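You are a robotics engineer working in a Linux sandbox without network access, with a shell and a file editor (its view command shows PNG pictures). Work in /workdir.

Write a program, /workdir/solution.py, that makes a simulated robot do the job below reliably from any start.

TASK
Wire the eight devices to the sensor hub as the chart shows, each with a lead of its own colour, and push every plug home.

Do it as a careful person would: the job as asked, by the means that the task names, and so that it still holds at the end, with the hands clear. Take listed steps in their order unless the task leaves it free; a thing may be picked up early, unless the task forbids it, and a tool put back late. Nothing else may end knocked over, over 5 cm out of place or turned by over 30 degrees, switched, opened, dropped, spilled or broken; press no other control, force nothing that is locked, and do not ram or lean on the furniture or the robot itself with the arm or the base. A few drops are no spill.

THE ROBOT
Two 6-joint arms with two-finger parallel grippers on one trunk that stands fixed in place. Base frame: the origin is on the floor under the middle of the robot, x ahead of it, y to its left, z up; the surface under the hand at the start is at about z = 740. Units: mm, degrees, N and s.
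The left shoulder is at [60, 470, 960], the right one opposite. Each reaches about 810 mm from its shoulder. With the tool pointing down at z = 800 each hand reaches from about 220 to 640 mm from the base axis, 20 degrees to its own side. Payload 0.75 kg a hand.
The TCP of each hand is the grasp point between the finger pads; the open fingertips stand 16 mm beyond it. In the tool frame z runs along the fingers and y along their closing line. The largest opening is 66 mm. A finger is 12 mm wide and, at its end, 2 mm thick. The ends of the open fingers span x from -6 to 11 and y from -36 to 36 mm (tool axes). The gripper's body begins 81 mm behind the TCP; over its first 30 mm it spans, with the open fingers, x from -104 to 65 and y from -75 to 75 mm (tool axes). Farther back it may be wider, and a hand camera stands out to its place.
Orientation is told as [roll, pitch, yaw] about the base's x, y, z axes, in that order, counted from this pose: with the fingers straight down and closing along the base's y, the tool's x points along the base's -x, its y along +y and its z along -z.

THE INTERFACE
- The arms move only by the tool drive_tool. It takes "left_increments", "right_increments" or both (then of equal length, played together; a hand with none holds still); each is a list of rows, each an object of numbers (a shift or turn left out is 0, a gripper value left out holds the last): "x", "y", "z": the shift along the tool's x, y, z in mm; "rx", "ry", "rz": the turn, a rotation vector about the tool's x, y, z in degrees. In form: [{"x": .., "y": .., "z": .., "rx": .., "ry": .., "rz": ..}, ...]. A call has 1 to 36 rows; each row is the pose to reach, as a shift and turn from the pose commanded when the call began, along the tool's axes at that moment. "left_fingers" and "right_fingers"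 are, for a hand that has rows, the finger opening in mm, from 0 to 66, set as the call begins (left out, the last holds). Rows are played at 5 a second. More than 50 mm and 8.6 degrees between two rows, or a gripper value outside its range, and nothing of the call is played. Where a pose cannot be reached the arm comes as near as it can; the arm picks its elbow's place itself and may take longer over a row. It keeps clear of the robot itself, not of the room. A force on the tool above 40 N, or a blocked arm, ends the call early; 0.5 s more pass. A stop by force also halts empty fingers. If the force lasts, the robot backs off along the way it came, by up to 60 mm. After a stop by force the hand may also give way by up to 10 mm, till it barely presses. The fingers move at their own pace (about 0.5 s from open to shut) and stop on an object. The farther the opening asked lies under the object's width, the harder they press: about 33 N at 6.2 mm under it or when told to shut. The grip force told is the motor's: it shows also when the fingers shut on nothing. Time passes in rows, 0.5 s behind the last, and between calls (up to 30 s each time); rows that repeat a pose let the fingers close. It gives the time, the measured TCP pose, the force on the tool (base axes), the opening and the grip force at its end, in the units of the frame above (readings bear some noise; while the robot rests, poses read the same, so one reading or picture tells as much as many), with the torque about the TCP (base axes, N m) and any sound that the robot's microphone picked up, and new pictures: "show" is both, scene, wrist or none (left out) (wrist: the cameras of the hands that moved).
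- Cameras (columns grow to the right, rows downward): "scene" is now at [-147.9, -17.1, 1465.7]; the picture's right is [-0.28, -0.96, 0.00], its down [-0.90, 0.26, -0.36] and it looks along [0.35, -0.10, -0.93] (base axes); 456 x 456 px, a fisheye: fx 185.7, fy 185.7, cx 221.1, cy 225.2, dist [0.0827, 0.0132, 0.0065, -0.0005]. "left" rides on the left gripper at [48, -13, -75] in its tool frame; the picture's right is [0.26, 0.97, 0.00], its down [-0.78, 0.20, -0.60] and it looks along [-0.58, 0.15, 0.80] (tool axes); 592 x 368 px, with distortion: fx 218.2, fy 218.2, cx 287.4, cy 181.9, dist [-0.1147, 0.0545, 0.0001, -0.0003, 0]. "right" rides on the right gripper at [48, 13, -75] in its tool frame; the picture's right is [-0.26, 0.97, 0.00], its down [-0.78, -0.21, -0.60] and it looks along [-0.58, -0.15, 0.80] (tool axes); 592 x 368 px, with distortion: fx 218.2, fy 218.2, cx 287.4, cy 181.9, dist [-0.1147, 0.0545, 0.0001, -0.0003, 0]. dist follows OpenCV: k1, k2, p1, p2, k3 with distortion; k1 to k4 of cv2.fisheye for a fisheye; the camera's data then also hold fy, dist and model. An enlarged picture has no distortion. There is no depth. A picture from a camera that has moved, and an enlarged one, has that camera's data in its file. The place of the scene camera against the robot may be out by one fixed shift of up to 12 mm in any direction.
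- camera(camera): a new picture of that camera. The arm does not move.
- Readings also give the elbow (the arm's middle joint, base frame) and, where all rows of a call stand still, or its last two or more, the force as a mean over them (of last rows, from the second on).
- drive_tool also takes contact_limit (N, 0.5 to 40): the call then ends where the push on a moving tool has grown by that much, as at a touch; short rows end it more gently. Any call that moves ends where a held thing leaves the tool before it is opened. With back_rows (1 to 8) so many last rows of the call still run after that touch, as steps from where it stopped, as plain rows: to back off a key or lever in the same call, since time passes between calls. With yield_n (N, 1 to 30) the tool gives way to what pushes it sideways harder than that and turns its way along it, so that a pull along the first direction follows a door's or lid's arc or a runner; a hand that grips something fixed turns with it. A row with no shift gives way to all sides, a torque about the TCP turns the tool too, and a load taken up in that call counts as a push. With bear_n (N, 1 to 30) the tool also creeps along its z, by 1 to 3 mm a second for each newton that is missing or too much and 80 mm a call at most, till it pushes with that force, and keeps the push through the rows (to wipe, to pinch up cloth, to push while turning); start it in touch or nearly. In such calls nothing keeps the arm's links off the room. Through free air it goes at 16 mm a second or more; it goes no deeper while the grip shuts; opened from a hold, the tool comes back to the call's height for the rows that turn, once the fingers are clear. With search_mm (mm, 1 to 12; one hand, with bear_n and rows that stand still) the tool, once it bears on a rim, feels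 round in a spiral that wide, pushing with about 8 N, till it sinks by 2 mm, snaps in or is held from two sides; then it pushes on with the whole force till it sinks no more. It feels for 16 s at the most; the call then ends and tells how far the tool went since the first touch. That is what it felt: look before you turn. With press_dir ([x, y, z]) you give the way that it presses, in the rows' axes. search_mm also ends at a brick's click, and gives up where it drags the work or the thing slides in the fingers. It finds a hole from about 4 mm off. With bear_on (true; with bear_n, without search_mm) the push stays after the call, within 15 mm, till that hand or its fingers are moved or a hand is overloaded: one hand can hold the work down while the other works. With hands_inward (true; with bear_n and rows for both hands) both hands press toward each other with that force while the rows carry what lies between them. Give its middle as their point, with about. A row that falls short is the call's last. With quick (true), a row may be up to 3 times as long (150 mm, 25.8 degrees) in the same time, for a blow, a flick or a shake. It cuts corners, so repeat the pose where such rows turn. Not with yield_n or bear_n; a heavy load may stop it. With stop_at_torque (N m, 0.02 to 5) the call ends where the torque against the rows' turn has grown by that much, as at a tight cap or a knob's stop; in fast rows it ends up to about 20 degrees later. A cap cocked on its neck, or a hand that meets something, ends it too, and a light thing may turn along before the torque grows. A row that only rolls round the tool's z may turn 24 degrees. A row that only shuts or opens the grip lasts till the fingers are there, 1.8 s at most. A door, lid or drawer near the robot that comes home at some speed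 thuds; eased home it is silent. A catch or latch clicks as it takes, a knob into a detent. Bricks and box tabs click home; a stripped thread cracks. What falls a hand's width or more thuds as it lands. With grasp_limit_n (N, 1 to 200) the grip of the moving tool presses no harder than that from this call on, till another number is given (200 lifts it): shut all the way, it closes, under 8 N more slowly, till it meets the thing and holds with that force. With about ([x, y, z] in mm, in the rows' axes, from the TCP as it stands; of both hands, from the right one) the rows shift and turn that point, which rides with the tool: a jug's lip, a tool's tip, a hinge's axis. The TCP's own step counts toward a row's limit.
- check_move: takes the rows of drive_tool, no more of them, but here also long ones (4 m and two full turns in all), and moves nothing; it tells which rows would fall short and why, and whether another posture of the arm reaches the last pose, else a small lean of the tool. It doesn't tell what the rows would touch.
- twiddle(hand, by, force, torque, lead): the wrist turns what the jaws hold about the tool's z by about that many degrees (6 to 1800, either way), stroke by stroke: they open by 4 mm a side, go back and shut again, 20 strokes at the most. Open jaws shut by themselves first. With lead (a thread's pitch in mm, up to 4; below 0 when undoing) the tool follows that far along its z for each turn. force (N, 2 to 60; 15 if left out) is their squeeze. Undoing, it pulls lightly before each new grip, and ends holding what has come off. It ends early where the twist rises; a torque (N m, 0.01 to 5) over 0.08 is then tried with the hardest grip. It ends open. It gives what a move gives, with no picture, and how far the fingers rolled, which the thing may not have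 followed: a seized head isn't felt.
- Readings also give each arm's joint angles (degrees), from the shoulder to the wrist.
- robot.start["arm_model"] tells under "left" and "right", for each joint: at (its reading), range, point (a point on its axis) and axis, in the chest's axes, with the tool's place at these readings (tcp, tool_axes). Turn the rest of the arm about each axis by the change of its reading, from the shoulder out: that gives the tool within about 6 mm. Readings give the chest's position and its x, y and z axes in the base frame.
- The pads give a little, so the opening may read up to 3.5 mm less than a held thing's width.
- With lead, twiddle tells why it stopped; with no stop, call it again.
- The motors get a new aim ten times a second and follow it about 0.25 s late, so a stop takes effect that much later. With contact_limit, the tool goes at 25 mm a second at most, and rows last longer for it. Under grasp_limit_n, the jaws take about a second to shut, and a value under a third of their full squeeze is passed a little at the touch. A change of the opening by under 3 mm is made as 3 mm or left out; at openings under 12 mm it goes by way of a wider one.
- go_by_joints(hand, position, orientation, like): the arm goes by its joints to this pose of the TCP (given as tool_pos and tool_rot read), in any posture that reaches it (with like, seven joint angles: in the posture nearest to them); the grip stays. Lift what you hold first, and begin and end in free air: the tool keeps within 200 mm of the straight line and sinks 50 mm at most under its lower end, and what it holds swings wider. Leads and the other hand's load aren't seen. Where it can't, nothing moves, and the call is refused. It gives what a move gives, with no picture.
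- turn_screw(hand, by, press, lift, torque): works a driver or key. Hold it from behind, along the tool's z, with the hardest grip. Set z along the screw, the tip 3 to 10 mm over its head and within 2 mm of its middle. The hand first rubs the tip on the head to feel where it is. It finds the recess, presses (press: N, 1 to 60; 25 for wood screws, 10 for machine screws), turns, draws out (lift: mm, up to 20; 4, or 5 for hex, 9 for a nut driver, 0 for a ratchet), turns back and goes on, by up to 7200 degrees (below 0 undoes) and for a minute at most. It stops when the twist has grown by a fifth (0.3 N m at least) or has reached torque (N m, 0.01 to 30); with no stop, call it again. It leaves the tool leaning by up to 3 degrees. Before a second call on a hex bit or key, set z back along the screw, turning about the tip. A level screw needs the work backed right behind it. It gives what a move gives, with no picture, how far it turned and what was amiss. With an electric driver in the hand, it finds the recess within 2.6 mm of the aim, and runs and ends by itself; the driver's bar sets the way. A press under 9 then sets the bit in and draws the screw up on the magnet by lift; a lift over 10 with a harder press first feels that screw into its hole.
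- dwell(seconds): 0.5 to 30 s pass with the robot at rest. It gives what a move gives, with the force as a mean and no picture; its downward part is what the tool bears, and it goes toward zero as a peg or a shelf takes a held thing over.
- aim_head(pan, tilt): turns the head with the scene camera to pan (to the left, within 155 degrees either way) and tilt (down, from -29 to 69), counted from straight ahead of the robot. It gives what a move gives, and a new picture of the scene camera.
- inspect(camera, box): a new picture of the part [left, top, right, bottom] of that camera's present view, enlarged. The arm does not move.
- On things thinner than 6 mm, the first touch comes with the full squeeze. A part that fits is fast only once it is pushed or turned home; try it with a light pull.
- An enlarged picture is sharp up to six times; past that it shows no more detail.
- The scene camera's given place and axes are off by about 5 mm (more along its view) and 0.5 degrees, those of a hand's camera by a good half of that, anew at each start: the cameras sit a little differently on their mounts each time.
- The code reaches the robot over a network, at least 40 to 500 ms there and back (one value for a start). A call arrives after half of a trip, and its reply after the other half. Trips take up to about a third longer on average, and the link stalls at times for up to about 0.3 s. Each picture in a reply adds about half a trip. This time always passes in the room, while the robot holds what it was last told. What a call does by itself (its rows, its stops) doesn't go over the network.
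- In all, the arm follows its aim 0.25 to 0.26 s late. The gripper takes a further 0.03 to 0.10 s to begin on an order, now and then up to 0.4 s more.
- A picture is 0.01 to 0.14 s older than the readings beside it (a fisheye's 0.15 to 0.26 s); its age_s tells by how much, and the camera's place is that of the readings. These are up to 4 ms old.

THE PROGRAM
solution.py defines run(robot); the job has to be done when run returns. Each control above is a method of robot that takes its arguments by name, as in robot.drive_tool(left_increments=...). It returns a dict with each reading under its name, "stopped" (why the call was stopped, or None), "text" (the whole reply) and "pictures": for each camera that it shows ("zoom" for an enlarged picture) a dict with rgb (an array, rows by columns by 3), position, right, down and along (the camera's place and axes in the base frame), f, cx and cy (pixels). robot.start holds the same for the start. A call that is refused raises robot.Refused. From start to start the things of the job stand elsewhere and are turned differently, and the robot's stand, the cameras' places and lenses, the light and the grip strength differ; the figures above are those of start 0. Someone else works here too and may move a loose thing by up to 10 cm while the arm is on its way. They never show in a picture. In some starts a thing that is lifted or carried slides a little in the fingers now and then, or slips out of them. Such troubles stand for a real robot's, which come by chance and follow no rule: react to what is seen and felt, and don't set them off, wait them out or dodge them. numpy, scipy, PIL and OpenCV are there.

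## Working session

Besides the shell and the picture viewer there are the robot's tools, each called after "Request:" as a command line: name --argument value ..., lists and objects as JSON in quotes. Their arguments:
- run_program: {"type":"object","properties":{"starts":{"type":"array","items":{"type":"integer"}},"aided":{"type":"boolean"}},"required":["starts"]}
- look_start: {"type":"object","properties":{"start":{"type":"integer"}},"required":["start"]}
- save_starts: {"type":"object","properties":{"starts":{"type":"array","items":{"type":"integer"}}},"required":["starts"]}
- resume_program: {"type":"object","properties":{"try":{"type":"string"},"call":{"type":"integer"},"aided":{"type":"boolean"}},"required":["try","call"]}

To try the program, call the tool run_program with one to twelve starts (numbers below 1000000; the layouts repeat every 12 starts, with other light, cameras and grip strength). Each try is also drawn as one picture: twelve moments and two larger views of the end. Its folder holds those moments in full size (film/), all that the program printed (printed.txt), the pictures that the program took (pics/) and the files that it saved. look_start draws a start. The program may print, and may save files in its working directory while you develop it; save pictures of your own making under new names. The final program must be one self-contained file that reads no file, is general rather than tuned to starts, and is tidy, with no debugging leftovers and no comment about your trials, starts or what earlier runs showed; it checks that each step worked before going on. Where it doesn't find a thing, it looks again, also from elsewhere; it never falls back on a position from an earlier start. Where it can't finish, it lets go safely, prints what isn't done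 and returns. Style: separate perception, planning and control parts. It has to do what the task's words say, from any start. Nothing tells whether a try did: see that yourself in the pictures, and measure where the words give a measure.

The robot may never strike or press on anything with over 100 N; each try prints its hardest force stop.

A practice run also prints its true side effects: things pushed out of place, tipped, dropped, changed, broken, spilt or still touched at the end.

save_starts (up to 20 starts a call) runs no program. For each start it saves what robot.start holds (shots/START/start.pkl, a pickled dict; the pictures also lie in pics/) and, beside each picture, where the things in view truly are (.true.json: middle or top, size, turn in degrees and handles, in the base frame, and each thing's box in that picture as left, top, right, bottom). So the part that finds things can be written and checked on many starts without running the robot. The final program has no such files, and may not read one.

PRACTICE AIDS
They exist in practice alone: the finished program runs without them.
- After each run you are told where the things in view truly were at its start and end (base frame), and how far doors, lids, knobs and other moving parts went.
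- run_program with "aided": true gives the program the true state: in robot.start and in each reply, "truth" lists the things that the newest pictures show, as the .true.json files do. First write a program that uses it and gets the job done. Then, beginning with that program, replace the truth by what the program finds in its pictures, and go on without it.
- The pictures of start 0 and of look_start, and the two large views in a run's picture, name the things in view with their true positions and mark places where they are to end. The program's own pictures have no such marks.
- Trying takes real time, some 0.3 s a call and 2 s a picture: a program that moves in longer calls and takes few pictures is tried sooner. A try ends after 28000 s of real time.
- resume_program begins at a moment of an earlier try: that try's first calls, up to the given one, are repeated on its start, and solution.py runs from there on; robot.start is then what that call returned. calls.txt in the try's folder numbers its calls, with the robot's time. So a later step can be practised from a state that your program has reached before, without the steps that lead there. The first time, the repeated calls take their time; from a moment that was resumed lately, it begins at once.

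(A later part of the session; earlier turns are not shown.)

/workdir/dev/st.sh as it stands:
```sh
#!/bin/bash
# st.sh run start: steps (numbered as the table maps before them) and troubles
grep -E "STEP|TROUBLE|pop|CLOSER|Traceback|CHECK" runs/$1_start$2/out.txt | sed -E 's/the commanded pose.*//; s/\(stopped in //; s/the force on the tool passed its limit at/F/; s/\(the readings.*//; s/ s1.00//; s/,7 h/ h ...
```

Request:
run_program --starts '[78,79,80,81,82,83,84,85,86,87,88,89]'

```text
start 78: the program ran to its end; ended at 1739 s after 1083 calls; force stops 0; side effects: none; picture: runs/035_start78/film.png
truly, at the start (base frame, mm): yellow lead middle [293.0, 362.0, 743.0]; yellow plug middle [418.0, 354.0, 747.0], turned -104.0 degrees; yellow plug middle [407.0, 309.0, 747.0], turned -104.0 degrees; grey lead middle [276.0, 227.0, 743.0]; grey plug middle [398.0, 264.0, 747.0], turned -83.0 degrees; grey plug middle [403.0, 219.0, 747.0], turned -83.0 degrees; yellow lead middle [336.0, 148.0, 744.0]; yellow plug middle [463.0, 179.0, 747.0], turned -85.0 degrees; yellow plug middle [464.0, 140.0, 747.0], turned -85.0 degrees; grey lead middle [284.0, 90.0, 745.0]; grey plug middle [402.0, 62.0, 747.0], turned -118.0 degrees; grey plug middle [390.0, 15.0, 747.0], turned -115.0 degrees; grey lead middle [346.0, -54.0, 743.0]; grey plug middle [464.0, -5.0, 747.0], turned -78.0 degrees; grey plug middle [474.0, -50.0, 747.0], turned -78.0 degrees; yellow lead middle [339.0, -149.0, 743.0]
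truly, at the end (base frame, mm): yellow lead middle [441.0, 218.0, 771.0]; yellow plug middle [528.0, 375.0, 783.0], turned -89.0 degrees; yellow plug middle [528.0, 61.0, 783.0], turned -91.0 degrees; grey lead middle [438.0, 147.0, 769.0]; grey plug middle [528.0, 305.0, 783.0], turned -89.0 degrees; grey plug middle [528.0, -12.0, 782.0], turned -91.0 degrees; yellow lead middle [428.0, 95.0, 765.0]; yellow plug middle [528.0, 235.0, 783.0], turned -89.0 degrees; yellow plug middle [528.0, -47.0, 782.0], turned -92.0 degrees; grey lead middle [408.0, 127.0, 758.0]; grey plug middle [528.0, 165.0, 781.0], turned -91.0 degrees; grey plug middle [528.0, 96.0, 781.0], turned -89.0 degrees; grey lead middle [422.0, -100.0, 760.0]; grey plug middle [528.0, 24.0, 782.0], turned -89.0 degrees; grey plug middle [528.0, -225.0, 782.0], turned -90.0 degrees; yellow lead middle [406.0, -224.0, 760.0]
Trying again: the right arm was stopped (stopped in row 10 (right hand): the held thing left the tool; the commanded pose is now the measured one).
8 of 8 devices are wired.

start 79: the program ran to its end; ended at 1433 s after 900 calls; force stops 0; side effects: none; picture: runs/035_start79/film.png
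truly, at the start (base frame, mm): yellow lead middle [305.0, 363.0, 743.0]; yellow plug middle [430.0, 378.0, 747.0], turned -93.0 degrees; yellow plug middle [427.0, 332.0, 747.0], turned -93.0 degrees; grey lead middle [347.0, 257.0, 743.0]; grey plug middle [474.0, 243.0, 747.0], turned -107.0 degrees; grey plug middle [461.0, 199.0, 747.0], turned -107.0 degrees; yellow lead middle [355.0, 109.0, 744.0]; yellow plug middle [486.0, 135.0, 747.0], turned -91.0 degrees; yellow plug middle [479.0, 93.0, 747.0], turned -83.0 degrees; grey lead middle [370.0, 45.0, 744.0]; grey plug middle [494.0, 29.0, 747.0], turned -107.0 degrees; grey lead middle [343.0, -58.0, 743.0]; grey plug middle [471.0, -56.0, 747.0], turned -99.0 degrees; grey plug middle [464.0, -102.0, 747.0], turned -99.0 degrees; yellow lead middle [295.0, -152.0, 743.0]; yellow plug middle [424.0, -143.0, 747.0], turned -96.0 degrees
truly, at the end (base frame, mm): yellow lead middle [441.0, 216.0, 766.0]; yellow plug middle [528.0, 375.0, 783.0], turned -89.0 degrees; yellow plug middle [528.0, 61.0, 783.0], turned -92.0 degrees; grey lead middle [440.0, 147.0, 764.0]; grey plug middle [528.0, 305.0, 783.0], turned -90.0 degrees; grey plug middle [528.0, -11.0, 783.0], turned -91.0 degrees; yellow lead middle [427.0, 94.0, 761.0]; yellow plug middle [528.0, 235.0, 782.0], turned -89.0 degrees; yellow plug middle [528.0, -47.0, 782.0], turned -93.0 degrees; grey lead middle [427.0, 162.0, 765.0]; grey plug middle [527.0, 165.0, 782.0], turned -90.0 degrees; grey plug middle [528.0, 96.0, 782.0], turned -90.0 degrees; grey lead middle [422.0, -100.0, 760.0]; grey plug middle [528.0, 24.0, 781.0], turned -89.0 degrees; grey plug middle [528.0, -225.0, 782.0], turned -90.0 degrees; yellow lead middle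 [407.0, -225.0, 760.0]
8 of 8 devices are wired.

start 80: the program ran to its end; ended at 1872 s after 928 calls; force stops 0; side effects: none; picture: runs/035_start80/film.png
truly, at the start (base frame, mm): yellow lead middle [339.0, 422.0, 743.0]; yellow plug middle [463.0, 401.0, 747.0], turned -110.0 degrees; yellow plug middle [447.0, 358.0, 747.0], turned -110.0 degrees; grey lead middle [340.0, 296.0, 743.0]; grey plug middle [465.0, 269.0, 747.0], turned -112.0 degrees; grey plug middle [448.0, 227.0, 747.0], turned -112.0 degrees; yellow lead middle [281.0, 171.0, 743.0]; yellow plug middle [410.0, 159.0, 747.0], turned -105.0 degrees; yellow plug middle [398.0, 115.0, 747.0], turned -105.0 degrees; grey lead middle [369.0, 114.0, 744.0]; grey plug middle [482.0, 65.0, 747.0], turned -123.0 degrees; grey plug middle [457.0, 25.0, 747.0], turned -123.0 degrees; grey lead middle [273.0, -27.0, 743.0]; grey plug middle [401.0, -31.0, 747.0], turned -102.0 degrees; grey plug middle [391.0, -76.0, 747.0], turned -102.0 degrees; yellow lead middle [358.0, -152.0, 743.0]
truly, at the end (base frame, mm): yellow lead middle [441.0, 218.0, 771.0]; yellow plug middle [528.0, 375.0, 783.0], turned -90.0 degrees; yellow plug middle [528.0, 61.0, 783.0], turned -91.0 degrees; grey lead middle [438.0, 146.0, 768.0]; grey plug middle [528.0, 305.0, 781.0], turned -90.0 degrees; grey plug middle [528.0, -12.0, 782.0], turned -91.0 degrees; yellow lead middle [426.0, 94.0, 766.0]; yellow plug middle [528.0, 235.0, 782.0], turned -90.0 degrees; yellow plug middle [528.0, -47.0, 782.0], turned -93.0 degrees; grey lead middle [409.0, 126.0, 759.0]; grey plug middle [528.0, 165.0, 782.0], turned -90.0 degrees; grey plug middle [528.0, 96.0, 782.0], turned -90.0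 degrees; grey lead middle [422.0, -99.0, 760.0]; grey plug middle [528.0, 24.0, 782.0], turned -90.0 degrees; grey plug middle [528.0, -225.0, 781.0], turned -90.0 degrees; yellow lead middle [407.0, -226.0, 761.0]
8 of 8 devices are wired.

start 81: the program ran to its end; ended at 1503 s after 957 calls; force stops 0; side effects: none; picture: runs/035_start81/film.png
truly, at the start (base frame, mm): yellow lead middle [279.0, 369.0, 745.0]; yellow plug middle [409.0, 372.0, 747.0], turned -100.0 degrees; yellow plug middle [393.0, 328.0, 747.0], turned -97.0 degrees; grey lead middle [290.0, 298.0, 744.0]; grey plug middle [411.0, 267.0, 747.0], turned -114.0 degrees; grey plug middle [397.0, 223.0, 747.0], turned -115.0 degrees; yellow lead middle [293.0, 85.0, 743.0]; yellow plug middle [407.0, 147.0, 747.0], turned -71.0 degrees; yellow plug middle [421.0, 105.0, 747.0], turned -71.0 degrees; grey lead middle [372.0, 104.0, 749.0]; grey plug middle [496.0, 101.0, 747.0], turned -102.0 degrees; grey plug middle [486.0, 56.0, 747.0], turned -103.0 degrees; grey lead middle [338.0, -149.0, 743.0]; grey plug middle [442.0, -76.0, 747.0], turned -64.0 degrees; grey plug middle [462.0, -117.0, 747.0], turned -64.0 degrees; yellow lead middle [342.0, -227.0, 743.0]
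truly, at the end (base frame, mm): yellow lead middle [460.0, 214.0, 778.0]; yellow plug middle [528.0, 374.0, 782.0], turned -87.0 degrees; yellow plug middle [528.0, 60.0, 782.0], turned -91.0 degrees; grey lead middle [441.0, 143.0, 771.0]; grey plug middle [529.0, 305.0, 782.0], turned -90.0 degrees; grey plug middle [528.0, -11.0, 783.0], turned -91.0 degrees; yellow lead middle [426.0, 93.0, 766.0]; yellow plug middle [528.0, 235.0, 783.0], turned -89.0 degrees; yellow plug middle [528.0, -47.0, 782.0], turned -93.0 degrees; grey lead middle [410.0, 123.0, 762.0]; grey plug middle [528.0, 165.0, 782.0], turned -90.0 degrees; grey plug middle [528.0, 96.0, 782.0], turned -90.0 degrees; grey lead middle [422.0, -100.0, 761.0]; grey plug middle [528.0, 24.0, 782.0], turned -90.0 degrees; grey plug middle [528.0, -225.0, 782.0], turned -90.0 degrees; yellow lead middle [406.0, -224.0, 760.0]
Trying again: the left arm was stopped (stopped in row 11 (left hand): the held thing left the tool; the commanded pose is now the measured one).
Trying again: the right arm was stopped (stopped in row 3 (right hand): the held thing left the tool; the commanded pose is now the measured one).
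8 of 8 devices are wired.

start 82: the program ran to its end; ended at 2651 s after 1391 calls; force stops 0; side effects: none; picture: runs/035_start82/film.png
truly, at the start (base frame, mm): yellow lead middle [349.0, 358.0, 745.0]; yellow plug middle [463.0, 386.0, 748.0], turned 112.0 degrees; yellow plug middle [474.0, 348.0, 747.0], turned 83.0 degrees; grey lead middle [362.0, 276.0, 743.0]; grey plug middle [488.0, 249.0, 747.0], turned -110.0 degrees; grey plug middle [471.0, 213.0, 747.0], turned -110.0 degrees; yellow lead middle [288.0, 130.0, 743.0]; yellow plug middle [417.0, 139.0, 747.0], turned -96.0 degrees; yellow plug middle [413.0, 94.0, 747.0], turned -96.0 degrees; grey lead middle [303.0, 61.0, 743.0]; grey plug middle [428.0, 45.0, 747.0], turned -108.0 degrees; grey plug middle [414.0, 2.0, 747.0], turned -108.0 degrees; grey lead middle [271.0, -98.0, 743.0]; grey plug middle [393.0, -58.0, 747.0], turned -82.0 degrees; grey plug middle [399.0, -104.0, 747.0], turned -82.0 degrees; yellow lead middle [369.0, -162.0, 743.0]
truly, at the end (base frame, mm): yellow lead middle [472.0, 450.0, 745.0]; yellow plug middle [599.0, 473.0, 748.0], turned 110.0 degrees; yellow plug middle [577.0, 514.0, 747.0], turned 109.0 degrees; grey lead middle [437.0, 146.0, 771.0]; grey plug middle [527.0, 305.0, 782.0], turned -90.0 degrees; grey plug middle [528.0, -11.0, 783.0], turned -90.0 degrees; yellow lead middle [427.0, 93.0, 761.0]; yellow plug middle [528.0, 235.0, 781.0], turned -90.0 degrees; yellow plug middle [528.0, -47.0, 783.0], turned -90.0 degrees; grey lead middle [407.0, 129.0, 761.0]; grey plug middle [528.0, 165.0, 782.0], turned -90.0 degrees; grey plug middle [528.0, 96.0, 782.0], turned -90.0 degrees; grey lead middle [422.0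, -99.0, 760.0]; grey plug middle [528.0, 23.0, 782.0], turned -88.0 degrees; grey plug middle [528.0, -225.0, 782.0], turned -90.0 degrees; yellow lead middle [407.0, -223.0, 757.0]
Trying again: a plug has shifted in the fingers.
Trying again: the fingers missed a plug.
Trying again: the fingers missed a plug.
Trying again: the fingers missed a plug.
Trying again: the right arm was stopped (stopped in row 17 (right hand): the arm was blocked; the commanded pose is now the measured one).
Trying again: the fingers missed a plug.
Trying again: the fingers missed a plug.
Trying again: the fingers missed a plug.
Trying again: the fingers missed a plug.
Trying again: the fingers missed a plug.
Trying again: the fingers missed a plug.
Trying again: the fingers missed a plug.
Trying again: the fingers missed a plug.
Trying again: the fingers missed a plug.
Trying again: the fingers missed a plug.
Trying again: the fingers missed a plug.
Trying again: the fingers missed a plug.
Trying again: the fingers missed a plug.
Trying again: the fingers missed a plug.
Trying again: the fingers missed a plug.
Trying again: the fingers missed a plug.
Not done: the yellow lead from device 1 from the left to port 2.
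Not done: the yellow lead from device 8 from the left to port 7.
6 of 8 devices are wired.

start 83: the program ran to its end; ended at 2204 s after 1325 calls; force stops 0; side effects: none; picture: runs/035_start83/film.png
truly, at the start (base frame, mm): yellow lead middle [367.0, 347.0, 758.0]; yellow plug middle [457.0, 423.0, 747.0], turned 133.0 degrees; yellow plug middle [487.0, 381.0, 747.0], turned 103.0 degrees; grey lead middle [349.0, 299.0, 755.0]; grey plug middle [469.0, 254.0, 747.0], turned 68.0 degrees; grey plug middle [445.0, 222.0, 747.0], turned 51.0 degrees; yellow lead middle [349.0, 157.0, 743.0]; yellow plug middle [476.0, 133.0, 747.0], turned -111.0 degrees; yellow plug middle [460.0, 90.0, 747.0], turned -111.0 degrees; grey lead middle [304.0, 26.0, 743.0]; grey plug middle [430.0, 26.0, 747.0], turned -100.0 degrees; grey plug middle [422.0, -19.0, 747.0], turned -100.0 degrees; grey lead middle [302.0, -138.0, 743.0]; grey plug middle [396.0, -71.0, 747.0], turned -74.0 degrees; grey plug middle [437.0, -110.0, 747.0], turned -74.0 degrees; yellow lead middle [327.0, -153.0, 748.0]
truly, at the end (base frame, mm): yellow lead middle [441.0, 217.0, 775.0]; yellow plug middle [528.0, 60.0, 782.0], turned 89.0 degrees; yellow plug middle [527.0, 375.0, 783.0], turned 90.0 degrees; grey lead middle [438.0, 148.0, 773.0]; grey plug middle [528.0, -11.0, 782.0], turned 89.0 degrees; grey plug middle [528.0, 305.0, 782.0], turned 90.0 degrees; yellow lead middle [427.0, 94.0, 762.0]; yellow plug middle [528.0, 235.0, 782.0], turned -90.0 degrees; yellow plug middle [528.0, -47.0, 782.0], turned -93.0 degrees; grey lead middle [407.0, 129.0, 761.0]; grey plug middle [528.0, 165.0, 782.0], turned -90.0 degrees; grey plug middle [528.0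, 96.0, 782.0], turned -90.0 degrees; grey lead middle [422.0, -99.0, 761.0]; grey plug middle [528.0, 25.0, 781.0], turned -90.0 degrees; grey plug middle [528.0, -225.0, 783.0], turned -90.0 degrees; yellow lead middle [407.0, -226.0, 763.0]
Trying again: the left arm was stopped (stopped in row 8 (left hand): the held thing left the tool; the commanded pose is now the measured one).
Trying again: the fingers missed a plug.
8 of 8 devices are wired.

start 84: the program ran to its end; ended at 2558 s after 1415 calls; force stops 1, the hardest at 40 N; side effects: none; picture: runs/035_start84/film.png
truly, at the start (base frame, mm): yellow lead middle [328.0, 283.0, 743.0]; yellow plug middle [436.0, 347.0, 747.0], turned -70.0 degrees; yellow plug middle [452.0, 303.0, 747.0], turned -70.0 degrees; grey lead middle [332.0, 206.0, 743.0]; grey plug middle [452.0, 251.0, 747.0], turned -80.0 degrees; grey plug middle [460.0, 206.0, 747.0], turned -80.0 degrees; yellow lead middle [291.0, 91.0, 743.0]; yellow plug middle [413.0, 134.0, 747.0], turned -81.0 degrees; yellow plug middle [421.0, 89.0, 747.0], turned -81.0 degrees; grey lead middle [371.0, 56.0, 744.0]; grey plug middle [478.0, -11.0, 747.0], turned -114.0 degrees; grey lead middle [292.0, -121.0, 743.0]; grey plug middle [408.0, -67.0, 747.0], turned -73.0 degrees; grey plug middle [420.0, -111.0, 747.0], turned -80.0 degrees; yellow lead middle [339.0, -184.0, 743.0]; yellow plug middle [467.0, -151.0, 747.0], turned -85.0 degrees
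truly, at the end (base frame, mm): yellow lead middle [442.0, 217.0, 771.0]; yellow plug middle [528.0, 375.0, 783.0], turned -90.0 degrees; yellow plug middle [528.0, 60.0, 782.0], turned -90.0 degrees; grey lead middle [438.0, 146.0, 767.0]; grey plug middle [528.0, 305.0, 781.0], turned -89.0 degrees; grey plug middle [528.0, -11.0, 782.0], turned -91.0 degrees; yellow lead middle [426.0, 91.0, 765.0]; yellow plug middle [528.0, 235.0, 782.0], turned -90.0 degrees; yellow plug middle [528.0, -48.0, 782.0], turned -91.0 degrees; grey lead middle [408.0, 122.0, 758.0]; grey plug middle [528.0, 165.0, 781.0], turned -89.0 degrees; grey plug middle [528.0, 96.0, 782.0], turned -90.0 degrees; grey lead middle [422.0, -99.0, 759.0]; grey plug middle [528.0, 24.0, 782.0], turned -89.0 degrees; grey plug middle [528.0, -225.0, 781.0], turned -90.0 degrees; yellow lead middle [409.0, -220.0, 756.0]
Trying again: a plug is not where it was seen.
Trying again: a plug is not where it was seen.
Trying again: a plug is not where it was seen.
Trying again: a cable holds the hand back.
Trying again: the left arm cannot reach a pose.
Trying again: the fingers landed on something.
8 of 8 devices are wired.

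start 85: the program ran to its end; ended at 1502 s after 830 calls; force stops 0; side effects: none; picture: runs/035_start85/film.png
truly, at the start (base frame, mm): yellow lead middle [373.0, 335.0, 743.0]; yellow plug middle [487.0, 389.0, 747.0], turned -75.0 degrees; yellow plug middle [498.0, 344.0, 747.0], turned -75.0 degrees; grey lead middle [298.0, 233.0, 743.0]; grey plug middle [414.0, 287.0, 747.0], turned -75.0 degrees; grey plug middle [425.0, 242.0, 747.0], turned -75.0 degrees; yellow lead middle [359.0, 153.0, 743.0]; yellow plug middle [486.0, 178.0, 747.0], turned -89.0 degrees; yellow plug middle [487.0, 132.0, 747.0], turned -89.0 degrees; grey lead middle [338.0, 51.0, 743.0]; grey plug middle [460.0, 82.0, 747.0], turned -86.0 degrees; grey plug middle [463.0, 36.0, 747.0], turned -86.0 degrees; grey lead middle [321.0, -113.0, 744.0]; grey plug middle [449.0, -82.0, 747.0], turned -82.0 degrees; grey plug middle [442.0, -113.0, 747.0], turned -78.0 degrees; yellow lead middle [293.0, -160.0, 744.0]
truly, at the end (base frame, mm): yellow lead middle [442.0, 217.0, 771.0]; yellow plug middle [528.0, 375.0, 783.0], turned -89.0 degrees; yellow plug middle [528.0, 60.0, 783.0], turned -90.0 degrees; grey lead middle [491.0, 176.0, 794.0]; grey plug middle [527.0, -10.0, 782.0], turned -95.0 degrees; grey plug middle [528.0, 305.0, 783.0], turned -88.0 degrees; yellow lead middle [427.0, 94.0, 763.0]; yellow plug middle [528.0, 235.0, 783.0], turned -90.0 degrees; yellow plug middle [528.0, -47.0, 782.0], turned -92.0 degrees; grey lead middle [407.0, 129.0, 761.0]; grey plug middle [528.0, 165.0, 782.0], turned -90.0 degrees; grey plug middle [528.0, 96.0, 782.0], turned -90.0 degrees; grey lead middle [422.0, -100.0, 761.0]; grey plug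 middle [528.0, 24.0, 782.0], turned -89.0 degrees; grey plug middle [528.0, -225.0, 782.0], turned -91.0 degrees; yellow lead middle [406.0, -225.0, 761.0]
Trying again: a plug has shifted in the fingers.
8 of 8 devices are wired.

start 86: the program ran to its end; ended at 2012 s after 1174 calls; force stops 0; side effects: none; picture: runs/035_start86/film.png
truly, at the start (base frame, mm): yellow lead middle [354.0, 316.0, 743.0]; yellow plug middle [472.0, 359.0, 747.0], turned -81.0 degrees; yellow plug middle [480.0, 313.0, 747.0], turned -81.0 degrees; grey lead middle [291.0, 185.0, 746.0]; grey plug middle [393.0, 267.0, 747.0], turned -60.0 degrees; grey plug middle [414.0, 218.0, 748.0], turned -62.0 degrees; yellow lead middle [303.0, 210.0, 745.0]; yellow plug middle [421.0, 159.0, 747.0], turned -119.0 degrees; yellow plug middle [393.0, 116.0, 747.0], turned -127.0 degrees; grey lead middle [379.0, 12.0, 743.0]; grey plug middle [471.0, 98.0, 747.0], turned -58.0 degrees; grey lead middle [315.0, -135.0, 743.0]; grey plug middle [428.0, -74.0, 747.0], turned -74.0 degrees; grey plug middle [437.0, -109.0, 747.0], turned -67.0 degrees; yellow lead middle [298.0, -206.0, 744.0]; yellow plug middle [428.0, -198.0, 747.0], turned -91.0 degrees
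truly, at the end (base frame, mm): yellow lead middle [445.0, 204.0, 771.0]; yellow plug middle [528.0, 374.0, 782.0], turned -88.0 degrees; yellow plug middle [528.0, 60.0, 783.0], turned -90.0 degrees; grey lead middle [443.0, 147.0, 767.0]; grey plug middle [528.0, 304.0, 781.0], turned -87.0 degrees; grey plug middle [528.0, -11.0, 783.0], turned -90.0 degrees; yellow lead middle [438.0, 109.0, 771.0]; yellow plug middle [528.0, 235.0, 781.0], turned -90.0 degrees; yellow plug middle [528.0, -47.0, 782.0], turned -92.0 degrees; grey lead middle [408.0, 130.0, 759.0]; grey plug middle [528.0, 165.0, 782.0], turned -90.0 degrees; grey plug middle [528.0, 96.0, 782.0], turned -90.0 degrees; grey lead middle [423.0, -99.0, 758.0]; grey plug middle [528.0, 24.0, 782.0], turned -89.0 degrees; grey plug middle [528.0, -225.0, 782.0], turned -90.0 degrees; yellow lead middle [406.0, -223.0, 760.0]
Trying again: a plug has shifted in the fingers.
Trying again: a plug is not where it was seen.
Trying again: the fingers missed a plug.
Trying again: the fingers missed a plug.
Trying again: the fingers missed a plug.
8 of 8 devices are wired.

start 87: the program ran to its end; ended at 1645 s after 1000 calls; force stops 0; side effects: none; picture: runs/035_start87/film.png
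truly, at the start (base frame, mm): yellow lead middle [373.0, 443.0, 743.0]; yellow plug middle [486.0, 389.0, 747.0], turned -126.0 degrees; yellow plug middle [460.0, 352.0, 747.0], turned -126.0 degrees; grey lead middle [363.0, 272.0, 743.0]; grey plug middle [487.0, 302.0, 747.0], turned -86.0 degrees; grey plug middle [489.0, 257.0, 747.0], turned -87.0 degrees; yellow lead middle [351.0, 176.0, 743.0]; yellow plug middle [475.0, 173.0, 747.0], turned -110.0 degrees; yellow plug middle [475.0, 126.0, 747.0], turned -103.0 degrees; grey lead middle [333.0, 22.0, 743.0]; grey lead middle [286.0, -65.0, 743.0]; grey plug middle [413.0, -70.0, 747.0], turned -102.0 degrees; grey plug middle [404.0, -115.0, 747.0], turned -102.0 degrees; yellow lead middle [358.0, -180.0, 744.0]; yellow plug middle [489.0, -160.0, 747.0], turned -91.0 degrees; yellow plug middle [481.0, -201.0, 747.0], turned -89.0 degrees
truly, at the end (base frame, mm): yellow lead middle [443.0, 211.0, 771.0]; yellow plug middle [528.0, 375.0, 783.0], turned -89.0 degrees; yellow plug middle [528.0, 61.0, 783.0], turned -91.0 degrees; grey lead middle [440.0, 155.0, 770.0]; grey plug middle [528.0, 304.0, 782.0], turned -87.0 degrees; grey plug middle [528.0, -11.0, 782.0], turned -93.0 degrees; yellow lead middle [427.0, 92.0, 762.0]; yellow plug middle [528.0, 235.0, 781.0], turned -90.0 degrees; yellow plug middle [528.0, -47.0, 782.0], turned -92.0 degrees; grey lead middle [408.0, 129.0, 758.0]; grey plug middle [528.0, 165.0, 782.0], turned -90.0 degrees; grey plug middle [528.0, 96.0, 782.0], turned -90.0 degrees; grey lead middle [422.0, -99.0, 760.0]; grey plug middle [528.0, 24.0, 781.0], turned -90.0 degrees; grey plug middle [528.0, -225.0, 782.0], turned -90.0 degrees; yellow lead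 middle [406.0, -228.0, 763.0]
Trying again: a plug is not where it was seen.
Trying again: the right arm was stopped (stopped in row 19 (right hand): the held thing left the tool; the commanded pose is now the measured one).
A plug of the grey lead from device 7 from the left to port 6 has come out.
8 of 8 devices are wired.

start 88: the program ran to its end; ended at 2924 s after 1624 calls; force stops 5, the hardest at 40 N; side effects: none; picture: runs/035_start88/film.png
truly, at the start (base frame, mm): yellow lead middle [322.0, 289.0, 743.0]; yellow plug middle [431.0, 350.0, 747.0], turned -71.0 degrees; yellow plug middle [446.0, 306.0, 747.0], turned -71.0 degrees; grey lead middle [325.0, 264.0, 748.0]; grey plug middle [444.0, 272.0, 748.0], turned 101.0 degrees; grey plug middle [449.0, 234.0, 747.0], turned 73.0 degrees; yellow lead middle [296.0, 163.0, 743.0]; yellow plug middle [422.0, 145.0, 747.0], turned -108.0 degrees; yellow plug middle [413.0, 106.0, 747.0], turned -108.0 degrees; grey lead middle [279.0, 60.0, 743.0]; grey plug middle [404.0, 43.0, 747.0], turned -109.0 degrees; grey plug middle [389.0, -1.0, 747.0], turned -109.0 degrees; grey lead middle [351.0, -42.0, 743.0]; grey plug middle [476.0, -9.0, 747.0], turned -93.0 degrees; grey plug middle [474.0, -55.0, 747.0], turned -93.0 degrees; yellow lead middle [330.0, -122.0, 743.0]
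truly, at the end (base frame, mm): yellow lead middle [441.0, 218.0, 772.0]; yellow plug middle [528.0, 375.0, 782.0], turned -89.0 degrees; yellow plug middle [528.0, 61.0, 782.0], turned -91.0 degrees; grey lead middle [446.0, 143.0, 783.0]; grey plug middle [528.0, -11.0, 782.0], turned 88.0 degrees; grey plug middle [528.0, 305.0, 783.0], turned 88.0 degrees; yellow lead middle [424.0, 88.0, 771.0]; yellow plug middle [528.0, 235.0, 782.0], turned -90.0 degrees; yellow plug middle [528.0, -47.0, 782.0], turned -93.0 degrees; grey lead middle [407.0, 128.0, 760.0]; grey plug middle [528.0, 165.0, 782.0], turned -90.0 degrees; grey plug middle [528.0, 96.0, 782.0], turned -90.0 degrees; grey lead middle [505.0, -121.0, 789.0]; grey plug middle [528.0, -225.0, 782.0], turned -90.0 degrees; grey plug middle [528.0, 24.0, 782.0], turned 90.0 degrees; yellow lead middle [407.0, -226.0, 758.0]
17 (left hand): the force on the tool passed its limit at 40 N (the readings are from after the stop); the commanded pose is now the measured one).
A plug of the yellow lead from device 3 from the left to port 5 has come out.
Trying again: a plug is not where it was seen.
Trying again: a plug is not where it was seen.
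Trying again: a plug is not where it was seen.
Trying again: a plug is not where it was seen.
Trying again: a cable holds the hand back.
Trying again: a plug is not where it was seen.
Trying again: the left arm was stopped (stopped in row 12 (left hand): the force on the tool passed its limit at 40 N (the readings are from after the stop); the commanded pose is now the measured one).
A plug of the yellow lead from device 3 from the left to port 5 has come out.
Trying again: a plug has shifted in the fingers.
Trying again: a plug slipped out of the fingers.
Trying again: a plug is not where it was seen.
Trying again: a plug is not where it was seen.
Trying again: the left arm was stopped (stopped in row 19 (left hand): the held thing left the tool; the commanded pose is now the measured one).
Trying again: the left arm was stopped (stopped in row 19 (left hand): the held thing left the tool; the commanded pose is now the measured one).
Trying again: the left arm was stopped (stopped in row 5 (left hand): the force on the tool passed its limit at 40 N (the readings are from after the stop); the commanded pose is now the measured one).
A plug of the grey lead from device 5 from the left to port 3 has come out.
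A plug of the grey lead from device 5 from the left to port 3 has come out.
A plug of the grey lead from device 2 from the left to port 4 has come out.
Trying again: the fingers missed a plug.
Trying again: a plug is not where it was seen.
Trying again: a plug is not where it was seen.
Trying again: the fingers missed a plug.
Trying again: the right arm was stopped (stopped in row 12 (right hand): the force on the tool passed its limit at 40 N (the readings are from after the stop); the commanded pose is now the measured one).
A plug of the yellow lead from device 3 from the left to port 5 has come out.
Trying again: a plug is not where it was seen.
Trying again: the right arm was stopped (stopped in row 3 (right hand): the force on the tool passed its limit at 40 N (the readings are from after the stop); the commanded pose is now the measured one).
Not done: the yellow lead from device 8 from the left to port 7.
7 of 8 devices are wired.

start 89: the program ran to its end; ended at 1602 s after 980 calls; force stops 0; side effects: none; picture: runs/035_start89/film.png
truly, at the start (base frame, mm): yellow lead middle [311.0, 336.0, 743.0]; yellow plug middle [432.0, 370.0, 747.0], turned -85.0 degrees; yellow plug middle [436.0, 324.0, 747.0], turned -85.0 degrees; grey lead middle [369.0, 227.0, 743.0]; grey plug middle [495.0, 249.0, 747.0], turned -90.0 degrees; grey plug middle [495.0, 203.0, 747.0], turned -90.0 degrees; yellow lead middle [336.0, 163.0, 743.0]; yellow plug middle [466.0, 165.0, 747.0], turned -100.0 degrees; yellow plug middle [458.0, 120.0, 747.0], turned -100.0 degrees; grey lead middle [280.0, -19.0, 745.0]; grey plug middle [402.0, -16.0, 748.0], turned -79.0 degrees; grey lead middle [333.0, -58.0, 743.0]; grey plug middle [459.0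, -71.0, 747.0], turned -105.0 degrees; grey plug middle [448.0, -116.0, 747.0], turned -104.0 degrees; yellow lead middle [283.0, -247.0, 745.0]; yellow plug middle [393.0, -172.0, 747.0], turned -64.0 degrees
truly, at the end (base frame, mm): yellow lead middle [444.0, 217.0, 763.0]; yellow plug middle [529.0, 375.0, 782.0], turned -90.0 degrees; yellow plug middle [528.0, 60.0, 782.0], turned -91.0 degrees; grey lead middle [440.0, 143.0, 761.0]; grey plug middle [528.0, 305.0, 781.0], turned -91.0 degrees; grey plug middle [528.0, -11.0, 782.0], turned -92.0 degrees; yellow lead middle [429.0, 93.0, 761.0]; yellow plug middle [528.0, 235.0, 782.0], turned -90.0 degrees; yellow plug middle [528.0, -48.0, 782.0], turned -91.0 degrees; grey lead middle [426.0, 166.0, 765.0]; grey plug middle [528.0, 165.0, 782.0], turned -90.0 degrees; grey plug middle [528.0, 96.0, 782.0], turned -91.0 degrees; grey lead middle [422.0, -101.0, 760.0]; grey plug middle [528.0, 23.0, 782.0], turned -88.0 degrees; grey plug middle [528.0, -225.0, 782.0], turned -90.0 degrees; yellow lead middle [406.0, -226.0, 762.0]
Trying again: the fingers landed on something.
Trying again: the fingers landed on something.
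Trying again: the fingers landed on something.
8 of 8 devices are wired.
```

```bash
cd /workdir; bash dev/st.sh 035 82 | cut -c1-130
```

```text
#0 48 untangle 1 L(-70,380 h-2 s0.81) -> (-80,464 h18) l18 r0/0 hz 0.0 c0.7
#1 66 drag 1 L(-69,486 h30 s0.84) -> (-119,410 h-9) spot -175 draw 0 l0 r0/0 hz 0.0 c0.0
#2 82 drag 2 L(-62,258 h-28 s0.75) -> (-91,389 h6) spot -175 draw 0 l0 r0/0 hz 0.0 c0.0
#3 98 lay 2 L(-99,282 h-28 s0.69) -> (-80,368 h3) l18 r0/0 hz 0.8 c1.7
#4 116 lay 2 L(-94,260 h-20 s0.83) -> (-80,324 h0) l18 r0/0 hz 0.0 c0.7
#5 134 drag 3 L(-126,172 h-1 s0.81) -> (-126,303 h11) spot -166 draw 0 l0 r0/0 hz 0.0 c0.5
#6 151 lay 3 L(-156,192 h-41 s0.86) -> (-140,280 h3) l10 r0/0 hz 0.0 c0.3
#7 169 lay 3 L(-144,164 h-20 s0.90) -> (-130,236 h2) l10 r0/0 hz 0.0 c0.4
#8 187 untangle 8 R(-146,-385 h41 s0.83) -> (-110,-480 h4) spot -22 draw 42 l10 r0/0 hz 1.0 c4.5
#9 207 lay 7 R(-150,-274 h31 s0.79) -> (-120,-368 h5) l10 r0/0 hz 0.0 c0.3
#10 227 lay 7 R(-150,-240 h32 s0.81) -> (-120,-324 h5) l10 r0/0 hz 0.0 c0.1
#11 247 drag 6 R(-48,-148 h1 s0.86) -> (-99,-276 h0) spot -175 draw 0 l0 r0/0 hz 0.0 c0.0
#12 264 lay 6 R(-105,-217 h22 s0.78) -> (-90,-280 h-1) l10 r0/0 hz 0.0 c0.5
#13 283 lay 6 R(-99,-190 h19 s0.83) -> (-90,-240 h-0) l10 r0/0 hz 0.0 c0.5
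#14 302 seat 4 L(-112,74 h-20 s0.82) -> 195.0 l25 r0/0 hz 0.0 c0.0
#15 329 seat 4 L(-39,41 h-39 s0.78) -> 126.0 l32 r0/0 hz 0.0 c1.0
#16 357 seat 5 R(-142,-73 h10 s0.80) -> -195.0 l25 r0/0 hz 0.0 c0.0
#17 383 seat 5 R(-138,-22 h52 s0.75) -> 54.0 l25 r0/35 hz 0.0 c2.9
#18 410 seat 6 R(-87,-241 h-3 s0.79) -> -126.0 l25 r0/0 hz 0.0 c0.0
#19 437 seat 6 R(-28,-228 h-20 s0.85) -> -265.0 l32 r8/0 hz 0.0 c2.8
     447 TROUBLE a plug has shifted in the fingers
     449 TROUBLE the right arm was stopped row 17 (right hand): the held thing left the tool; 
#20 457 seat 6 R(-28,-236 h-21 s0.85) -> -265.0 l36 r0/0 hz 0.0 c2.3
#21 483 seat 3 L(-128,238 h9 s0.86) -> -18.0 l28 r0/-35 hz 0.0 c3.7
#22 508 seat 3 L(-64,244 h59 s0.85) -> 265.0 l25 r-8/0 hz 0.0 c1.8
#23 535 seat 7 R(-112,-325 h1 s0.86) -> -54.0 l16 r0/16 hz 0.0 c1.6
#24 564 seat 7 R(-57,-295 h-39 s0.89) -> -335.0 l22 r8/0 hz 0.9 c2.7
#25 593 seat 2 L(-81,324 h0 s0.82) -> 18.0 l25 r0/-29 hz 0.0 c2.2
#26 619 seat 2 L(-54,323 h52 s0.81) -> 335.0 l32 r0/0 hz 0.0 c1.0
     646 CLOSER 380.0
     651 CLOSER 247.5
#27 659 seat 8 R(-106,-464 h-0 s0.84) -> -90.0 l16 r0/8 hz 1.0 c2.6
     687 CLOSER -380.0
     692 CLOSER -247.5
#28 697 haul 8 R(-454,-179 h-158 s0.00) -> (-262,-365 h-158) spot -184 draw 0 l0 r0/0 hz 4.0 c12.4
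     706 TROUBLE the fingers missed a plug
     713 CLOSER -178.88703692564846
     718 CLOSER -247.5
#29 723 haul 8 R(-461,-146 h-171 s0.00) -> (-281,-322 h-171) spot -194 draw 0 l0 r0/0 hz 4.0 c13.0
     733 TROUBLE the fingers missed a plug
     740 CLOSER -145.79651943448005
     745 CLOSER -247.5
#30 753 drag 1 R(-78,-98 h-179 s0.57) -> (-268,-96 h176) spot -28 draw 0 l10 r-8/0 hz 0.0 c2.8
     763 TROUBLE the fingers missed a plug
     770 CLOSER -138.26341341804724
     775 CLOSER -247.5
#31 783 lay 1 R(-302,-118 h-161 s0.60) -> (-250,188 h50) spot -90 draw 0 l18 r-8/0 hz 3.1 c42.2
     795 TROUBLE the right arm was stopped row 17 (right hand): the arm was blocked; 
#32 805 lay 1 R(-302,-97 h-160 s0.61) -> (-250,188 h50) spot -90 draw 0 l26 r0/0 hz 8.0 c44.1
     814 TROUBLE the fingers missed a plug
#33 821 lay 1 R(-302,-97 h-160 s0.61) -> (-250,188 h50) spot -90 draw 0 l26 r0/0 hz 11.5 c47.6
     829 TROUBLE the fingers missed a plug
#34 836 lay 1 R(-302,-97 h-160 s0.61) -> (-250,188 h50) spot -90 draw 0 l26 r0/0 hz 15.0 c51.3
     845 TROUBLE the fingers missed a plug
     852 CLOSER -138.37999549432456
     857 CLOSER -247.5
#35 865 lay 1 R(-302,-97 h-160 s0.61) -> (-270,-24 h50) spot -90 draw 0 l10 r0/0 hz 18.5 c73.9
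     873 TROUBLE the fingers missed a plug
#36 880 lay 1 R(-302,-100 h-161 s0.61) -> (-230,84 h50) spot -106 draw 142 l0 r0/0 hz 12.0 c56.7
     887 TROUBLE the fingers missed a plug
#37 894 push 8 right [-90] -> -90.0 l25 r0/0 hz 0.0 c0.0
     909 CLOSER -138.37999549432456
     914 CLOSER -247.5
#38 922 drag 1 R(-78,-97 h-179 s0.59) -> (-265,-96 h178) spot -28 draw 0 l10 r-8/0 hz 0.0 c3.0
     932 TROUBLE the fingers missed a plug
     939 CLOSER -138.37999549432456
     944 CLOSER -247.5
#39 952 lay 1 R(-302,-96 h-160 s0.61) -> (-250,188 h50) spot -90 draw 0 l26 r0/0 hz 8.0 c43.7
     961 TROUBLE the fingers missed a plug
     968 CLOSER -94.0
     973 CLOSER 247.5
     981 CLOSER -138.3213902666391
     986 CLOSER -247.5
#40 991 haul 8 R(-463,-138 h-166 s0.00) -> (-270,-339 h-166) spot -183 draw 0 l0 r0/0 hz 0.0 c6.3
     999 TROUBLE the fingers missed a plug
     1006 CLOSER -94.0
     1011 CLOSER 247.5
#41 1019 push 6 right [-265] -> -265.0 l25 r0/0 hz 0.0 c0.0
     1034 CLOSER -137.97866632946372
     1039 CLOSER -247.5
#42 1047 lay 1 R(-300,-100 h-161 s0.61) -> (-250,188 h50) spot -90 draw 122 l10 r0/0 hz 12.0 c53.2
     1056 TROUBLE the fingers missed a plug
     1063 CLOSER -140.8617819340455
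     1068 CLOSER -247.5
#43 1076 lay 1 R(-300,-103 h-161 s0.60) -> (-270,-40 h50) spot -71 draw 0 l0 r0/0 hz 0.0 c57.6
     1084 TROUBLE the fingers missed a plug
#44 1091 lay 1 R(-308,-109 h-160 s0.59) -> (-250,188 h50) spot -90 draw 0 l18 r0/0 hz 8.0 c44.3
     1100 TROUBLE the fingers missed a plug
     1107 CLOSER -95.5
     1112 CLOSER 247.5
     1120 CLOSER -138.3213902666391
     1125 CLOSER -247.5
#45 1130 haul 8 R(-470,-129 h-173 s0.00) -> (-273,-322 h-173) spot -183 draw 0 l0 r0/0 hz 0.0 c7.2
     1138 TROUBLE the fingers missed a plug
     1145 CLOSER -94.0
     1150 CLOSER 247.5
#46 1158 push 3 left [265] -> 265.0 l25 r0/0 hz 0.0 c0.0
     1173 CLOSER -128.93584142385578
     1178 CLOSER -247.5
#47 1186 lay 1 R(-309,-112 h-160 s0.59) -> (-250,188 h50) spot -90 draw 0 l18 r0/0 hz 8.0 c43.7
     1194 TROUBLE the fingers missed a plug
     1201 CLOSER -139.7395282335517
     1206 CLOSER -247.5
#48 1211 haul 8 R(-466,-151 h-165 s0.00) -> (-269,-343 h-165) spot -183 draw 0 l0 r0/0 hz 0.0 c8.2
     1220 TROUBLE the fingers missed a plug
     1227 CLOSER -95.5
     1232 CLOSER 247.5
     1240 CLOSER -150.7570521518795
     1245 CLOSER -247.5
#49 1253 lay 1 R(-306,-112 h-161 s0.58) -> (-250,188 h50) spot -71 draw 0 l18 r0/0 hz 0.0 c55.8
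     1262 TROUBLE the fingers missed a plug
#50 1269 lay 1 R(-308,-114 h-161 s0.59) -> (-250,188 h50) spot -90 draw 0 l18 r0/0 hz 11.5 c47.0
     1278 TROUBLE the fingers missed a plug
     1285 CLOSER -101.5
     1290 CLOSER 247.5
#51 1298 push 5 right [-195] -> -195.0 l25 r0/0 hz 0.0 c0.0
     1313 CLOSER -128.39336586645086
     1318 CLOSER -247.5
     1326 CLOSER -95.5
     1331 CLOSER 247.5
     1339 CLOSER -121.07640083978073
     1344 CLOSER -247.5
     1352 CLOSER -95.5
     1357 CLOSER 247.5
     1365 CLOSER -121.07640083978073
     1370 CLOSER -247.5
     1378 CLOSER -95.5
     1383 CLOSER 247.5
```

```bash
cd /workdir; bash dev/st.sh 035 88 | cut -c1-120
```

```text
#0 48 drag 1 L(-96,338 h20 s0.88) -> (-96,441 h11) spot -175 draw 0 l0 r0/0 hz 0.0 c1.5
#1 65 lay 1 L(-100,377 h-19 s0.75) -> (-90,452 h3) l10 r0/0 hz 1.1 c1.5
#2 84 lay 1 L(-99,362 h-13 s0.68) -> (-90,412 h0) l10 r0/0 hz 2.1 c2.7
#3 102 untangle 2 L(-138,302 h-43 s0.80) -> (-90,376 h-20) l10 r0/0 hz 0.0 c0.8
#4 120 drag 2 L(-80,348 h-22 s0.79) -> (-88,445 h11) spot -174 draw 0 l0 r0/0 hz 0.2 c0.2
#5 136 drag 3 L(-123,176 h-19 s0.83) -> (-115,299 h3) spot -175 draw 0 l0 r0/0 hz 0.0 c0.0
#6 152 lay 3 L(-140,172 h-39 s0.73) -> (-110,280 h1) spot -9 draw 0 l10 r0/0 hz 0.2 c1.4
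#7 171 lay 3 L(-138,146 h-30 s0.85) -> (-110,240 h-1) l10 r0/0 hz 0.0 c0.3
#8 189 drag 4 L(-138,72 h-20 s0.86) -> (-130,166 h-6) spot -159 draw 0 l0 r0/0 hz 0.0 c1.0
#9 205 drag 4 L(-153,58 h-38 s0.72) -> (-122,157 h-11) spot -166 draw 0 l0 r0/0 hz 0.0 c0.5
#10 221 drag 2 L(-84,336 h-13 s0.74) -> (-110,278 h-18) spot -174 draw 0 l0 r0/0 hz 0.0 c0.0
#11 239 drag 8 R(-138,-410 h-19 s0.83) -> (-133,-480 h-11) spot -159 draw 0 l0 r0/0 hz 0.0 c1.0
#12 257 lay 8 R(-130,-394 h18 s0.76) -> (-120,-452 h-5) l10 r0/0 hz 0.4 c0.7
#13 275 lay 8 R(-124,-366 h10 s0.84) -> (-120,-408 h-0) l10 r0/0 hz 0.0 c0.2
#14 293 drag 7 R(-64,-246 h11 s0.84) -> (-97,-379 h-4) spot -175 draw 0 l0 r0/0 hz 0.0 c0.0
#15 310 lay 7 R(-124,-270 h40 s0.77) -> (-100,-368 h-1) l10 r0/0 hz 0.0 c0.2
#16 328 lay 7 R(-122,-224 h30 s0.81) -> (-100,-324 h-2) l10 r0/0 hz 0.0 c0.1
#17 346 drag 6 R(-94,-142 h-10 s0.82) -> (-106,-272 h5) spot -175 draw 0 l0 r0/0 hz 0.0 c0.0
#18 363 lay 6 R(-136,-182 h41 s0.85) -> (-110,-280 h-1) l10 r0/0 hz 0.0 c0.3
#19 381 lay 6 R(-132,-128 h31 s0.86) -> (-110,-240 h-4) l10 r0/0 hz 0.0 c0.3
#20 399 seat 4 L(-162,65 h-40 s0.70) -> 195.0 l25 r0/0 hz 0.0 c0.0
#21 424 seat 4 L(-153,40 h-70 s0.77) -> 126.0 l25 r0/-8 hz 0.0 c0.1
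#22 449 seat 5 R(-69,-24 h0 s0.77) -> -195.0 l25 r0/0 hz 0.0 c0.0
#23 477 seat 5 R(-70,10 h39 s0.77) -> 54.0 l28 r0/35 hz 0.0 c2.9
#24 505 seat 6 R(-96,-234 h0 s0.87) -> -126.0 l25 r0/0 hz 0.0 c0.0
#25 530 seat 6 R(-32,-265 h-30 s0.86) -> -265.0 l36 r0/0 hz 0.0 c2.3
#26 556 seat 3 L(-108,245 h9 s0.83) -> -18.0 l28 r0/-35 hz 0.0 c3.7
#27 583 seat 3 L(-120,269 h50 s0.88) -> 265.0 l25 r0/0 hz 0.0 c0.0
#28 611 seat 7 R(-90,-328 h-9 s0.83) -> -54.0 l22 r0/16 hz 0.0 c0.5
#29 637 seat 7 R(-42,-318 h-41 s0.89) -> -335.0 l25 r8/0 hz 0.0 c1.8
#30 665 seat 2 L(-102,334 h8 s0.82) -> 18.0 l28 r0/-29 hz 0.0 c1.9
#31 691 lay 2 L(-64,263 h48 s0.65) -> (-130,336 h50) spot -22 draw 58 l26 r0/0 hz 4.0 c8.7
     704 TROUBLE the left arm was stopped row 13 (left hand): the held thing left the tool; 
#32 712 push 3 right [-18] -> -18.0 l25 r0/16 hz 0.0 c0.7
#33 727 seat 2 L(-124,212 h60 s0.53) -> 335.0 spot 0 draw 26 l25 r0/0 hz 12.0 c12.7
     739    ! ['heard: pop'] stopped in row 17 (left hand): F 40 N 
     739 TROUBLE the left arm was stopped row 17 (left hand): F 40 N 
#34 749 lay 3 L(-30,-46 h-49 s0.67) -> (-70,308 h50) spot -9 draw 42 l34 r8/0 hz 2.0 c16.8
#35 769 seat 3 L(-66,311 h80 s0.66) -> -18.0 l25 r-8/-35 hz 2.6 c8.3
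     771 TROUBLE a plug is not where it was seen
#36 778 lay 3 L(-69,312 h89 s0.58) -> (-90,332 h46) spot 11 draw 0 l10 r-8/0 hz 0.0 c10.1
#37 797 seat 3 L(-84,328 h101 s0.74) -> -18.0 l22 r-8/-35 hz 0.0 c6.4
     799 TROUBLE a plug rests on its tip
#38 800 seat 3 L(-94,319,18 h82 s0.74) -> -18.0 l28 r0/-35 hz 0.0 c3.7
#39 827 seat 2 L(-45,130 h1 s0.53) -> 335.0 spot 0 draw 34 l25 r0/0 hz 0.0 c0.9
     829 TROUBLE a plug is not where it was seen
#40 836 seat 2 L(-82,128 h1 s0.52) -> 335.0 spot 0 draw 34 l28 r0/0 hz 0.0 c1.1
     838 TROUBLE a plug is not where it was seen
#41 845 seat 8 R(-116,-412 h-10 s0.87) -> -90.0 l16 r0/8 hz 0.0 c1.5
     872 CLOSER 129.5
#42 877 seat 2 L(-46,128 h-0 s0.47) -> 335.0 spot 0 draw 34 l25 r0/0 hz 0.0 c0.9
     879 TROUBLE a plug is not where it was seen
#43 886 seat 8 R(-63,-402 h-61 s0.87) -> -405.0 l32 r0/16 hz 0.0 c1.6
     897 TROUBLE a cable holds the hand back
#44 907 seat 8 R(-88,-354 h-60 s0.88) -> -405.0 l22 r8/0 hz 0.7 c2.6
#45 936 seat 2 L(-92,130 h1 s0.51) -> 335.0 spot 0 draw 34 l25 r0/0 hz 0.0 c0.9
     938 TROUBLE a plug is not where it was seen
#46 945 seat 1 L(-84,422 h9 s0.83) -> 90.0 l19 r0/-16 hz 0.0 c1.1
#47 973 lay 2 L(-104,224 h52 s0.50) -> (-170,336 h50) spot 0 draw 26 l18 r-8/0 hz 6.8 c13.1
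     985 TROUBLE the left arm was stopped row 12 (left hand): F 40 N 
     986    ! ['heard: pop'] None
#48 995 seat 3 R(-36,-6 h-10 s0.81) -> -18.0 l36 r8/8 hz 1.6 c5.9
     1006 TROUBLE a plug has shifted in the fingers
#49 1015 seat 3 R(-36,24 h9 s0.54) -> -18.0 spot 0 draw 34 l25 r8/16 hz 3.9 c8.6
#50 1045 reseat 3 right [-18] -> -18.0 l25 r0/16 hz 0.0 c0.7
     1051 TROUBLE a plug slipped out of the fingers
#51 1058 seat 2 L(-52,200 h9 s0.54) -> 335.0 spot 0 draw 34 l32 r0/0 hz 3.2 c5.1
     1060 TROUBLE a plug is not where it was seen
#52 1067 seat 1 L(-93,311 h60 s0.84) -> 405.0 l25 r0/0 hz 0.0 c0.0
     1093 CLOSER 200.0
#53 1098 seat 2 L(-66,194 h10 s0.54) -> 335.0 spot 0 draw 34 l28 r8/0 hz 4.1 c6.9
     1100 TROUBLE a plug is not where it was seen
     1107 CLOSER 194.0
     1112 CLOSER 176.5
#54 1120 lay 2 L(-68,-88 h41 s0.57) -> (-200,252 h50) spot -108 draw 138 l34 r8/0 hz 0.0 c35.9
     1131 TROUBLE the left arm was stopped row 19 (left hand): the held thing left the tool; 
#55 1139 push 5 right [-195] -> -195.0 l25 r0/0 hz 0.0 c0.0
#56 1154 lay 2 L(-68,-88 h41 s0.57) -> (-200,252 h50) spot -108 draw 138 l34 r8/0 hz 0.0 c34.2
     1165 TROUBLE the left arm was stopped row 19 (left hand): the held thing left the tool; 
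#57 1173 lay 2 L(-68,-88 h41 s0.57) -> (-240,188 h50) spot -107 draw 138 l34 r0/0 hz 0.0 c36.3
     1184    ! ['heard: pop'] None
     1186 TROUBLE the left arm was stopped row 5 (left hand): F 40 N 
     1188    ! ['heard: pop'] None
#58 1196 lay 5 R(-40,-14 h-20 s0.58) -> (-60,-196 h-50) spot -110 draw 106 l10 r0/0 hz 0.0 c10.2
     1208    ! ['heard: pop'] None
#59 1216 lay 2 R(-134,46 h128 s0.61) -> (-120,76 h50) spot -93 draw 126 l0 r0/0 hz 0.0 c38.0
     1223 TROUBLE the fingers missed a plug
#60 1230 seat 5 R(-164,-132 h-31 s0.67) -> 54.0 spot 0 draw 26 l25 r8/35 hz 9.2 c14.5
#61 1258 seat 5 R(-88,-300 h-50 s0.52) -> -195.0 spot 0 draw 30 l28 r8/0 hz 4.0 c6.8
     1260 TROUBLE a plug is not where it was seen
#62 1267 seat 5 R(-160,131 h98 s0.56) -> -195.0 spot 0 draw 34 l28 r-8/0 hz 12.0 c16.5
     1269 TROUBLE a plug is not where it was seen
#63 1276 lay 5 R(-158,110 h81 s0.54) -> (-60,-196 h-50) spot -108 draw 114 l10 r-8/0 hz 4.0 c19.0
     1285 TROUBLE the fingers missed a plug
#64 1292 seat 5 R(-159,113 h80 s0.58) -> -195.0 spot 0 draw 26 l28 r0/0 hz 12.0 c13.5
     1305    ! ['heard: pop'] stopped in row 12 (right hand): F 40 N 
     1305 TROUBLE the right arm was stopped row 12 (right hand): F 40 N 
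#65 1315 seat 3 L(-28,228 h-3 s0.74) -> 265.0 l36 r0/0 hz 0.0 c2.2
     1341 CLOSER 44.0
     1346 CLOSER -70.5
#66 1354 drag 2 R(-40,38 h70 s0.50) -> (-94,-63 h30) spot -159 draw 0 l0 r0/0 hz 0.0 c0.0
#67 1371 seat 5 R(-60,-330 h-40 s0.51) -> -195.0 spot 0 draw 34 l36 r0/0 hz 0.0 c3.1
     1373 TROUBLE a plug is not where it was seen
     1380 CLOSER 38.0
#68 1385 lay 2 L(-42,38 h70 s0.49) -> (-160,336 h50) spot -109 draw 170 l18 r-8/0 hz 9.0 c24.3
     1406 CLOSER -49.0
     1411 CLOSER -70.5
#69 1416 haul 5 R(-161,196 h88 s0.00) -> (-122,-53 h88) spot -133 draw 0 l10 r-8/0 hz 3.7 c8.0
#70 1434 seat 5 R(-202,-108 h120 s0.80) -> -195.0 l25 r0/0 hz 0.0 c0.0
#71 1461 seat 2 L(-276,196 h-101 s0.79) -> 18.0 l28 r0/-29 hz 0.0 c1.9
#72 1487 seat 2 L(-168,200 h32 s0.72) -> 335.0 spot 0 draw 22 l25 r0/0 hz 12.0 c12.6
#73 1515 push 3 right [-18] -> -18.0 l25 r0/16 hz 0.0 c0.7
     1523 TROUBLE the right arm was stopped row 3 (right hand): F 40 N 
#74 1531 push 6 right [-265] -> -265.0 l25 r0/0 hz 0.0 c0.0
#75 1546 push 8 right [-90] -> -90.0 l25 r0/0 hz 0.0 c0.0
#76 1561 reseat 8 right [-90] -> -90.0 l25 r0/0 hz 0.0 c0.0
     1566    ! ['heard: pop'] None
#77 1588 push 8 right [-90] -> -90.0 l25 r0/0 hz 0.0 c0.0
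#78 1603 reseat 8 right [-90] -> -90.0 l25 r0/0 hz 0.0 c0.0
     1608    ! ['heard: pop'] None
```

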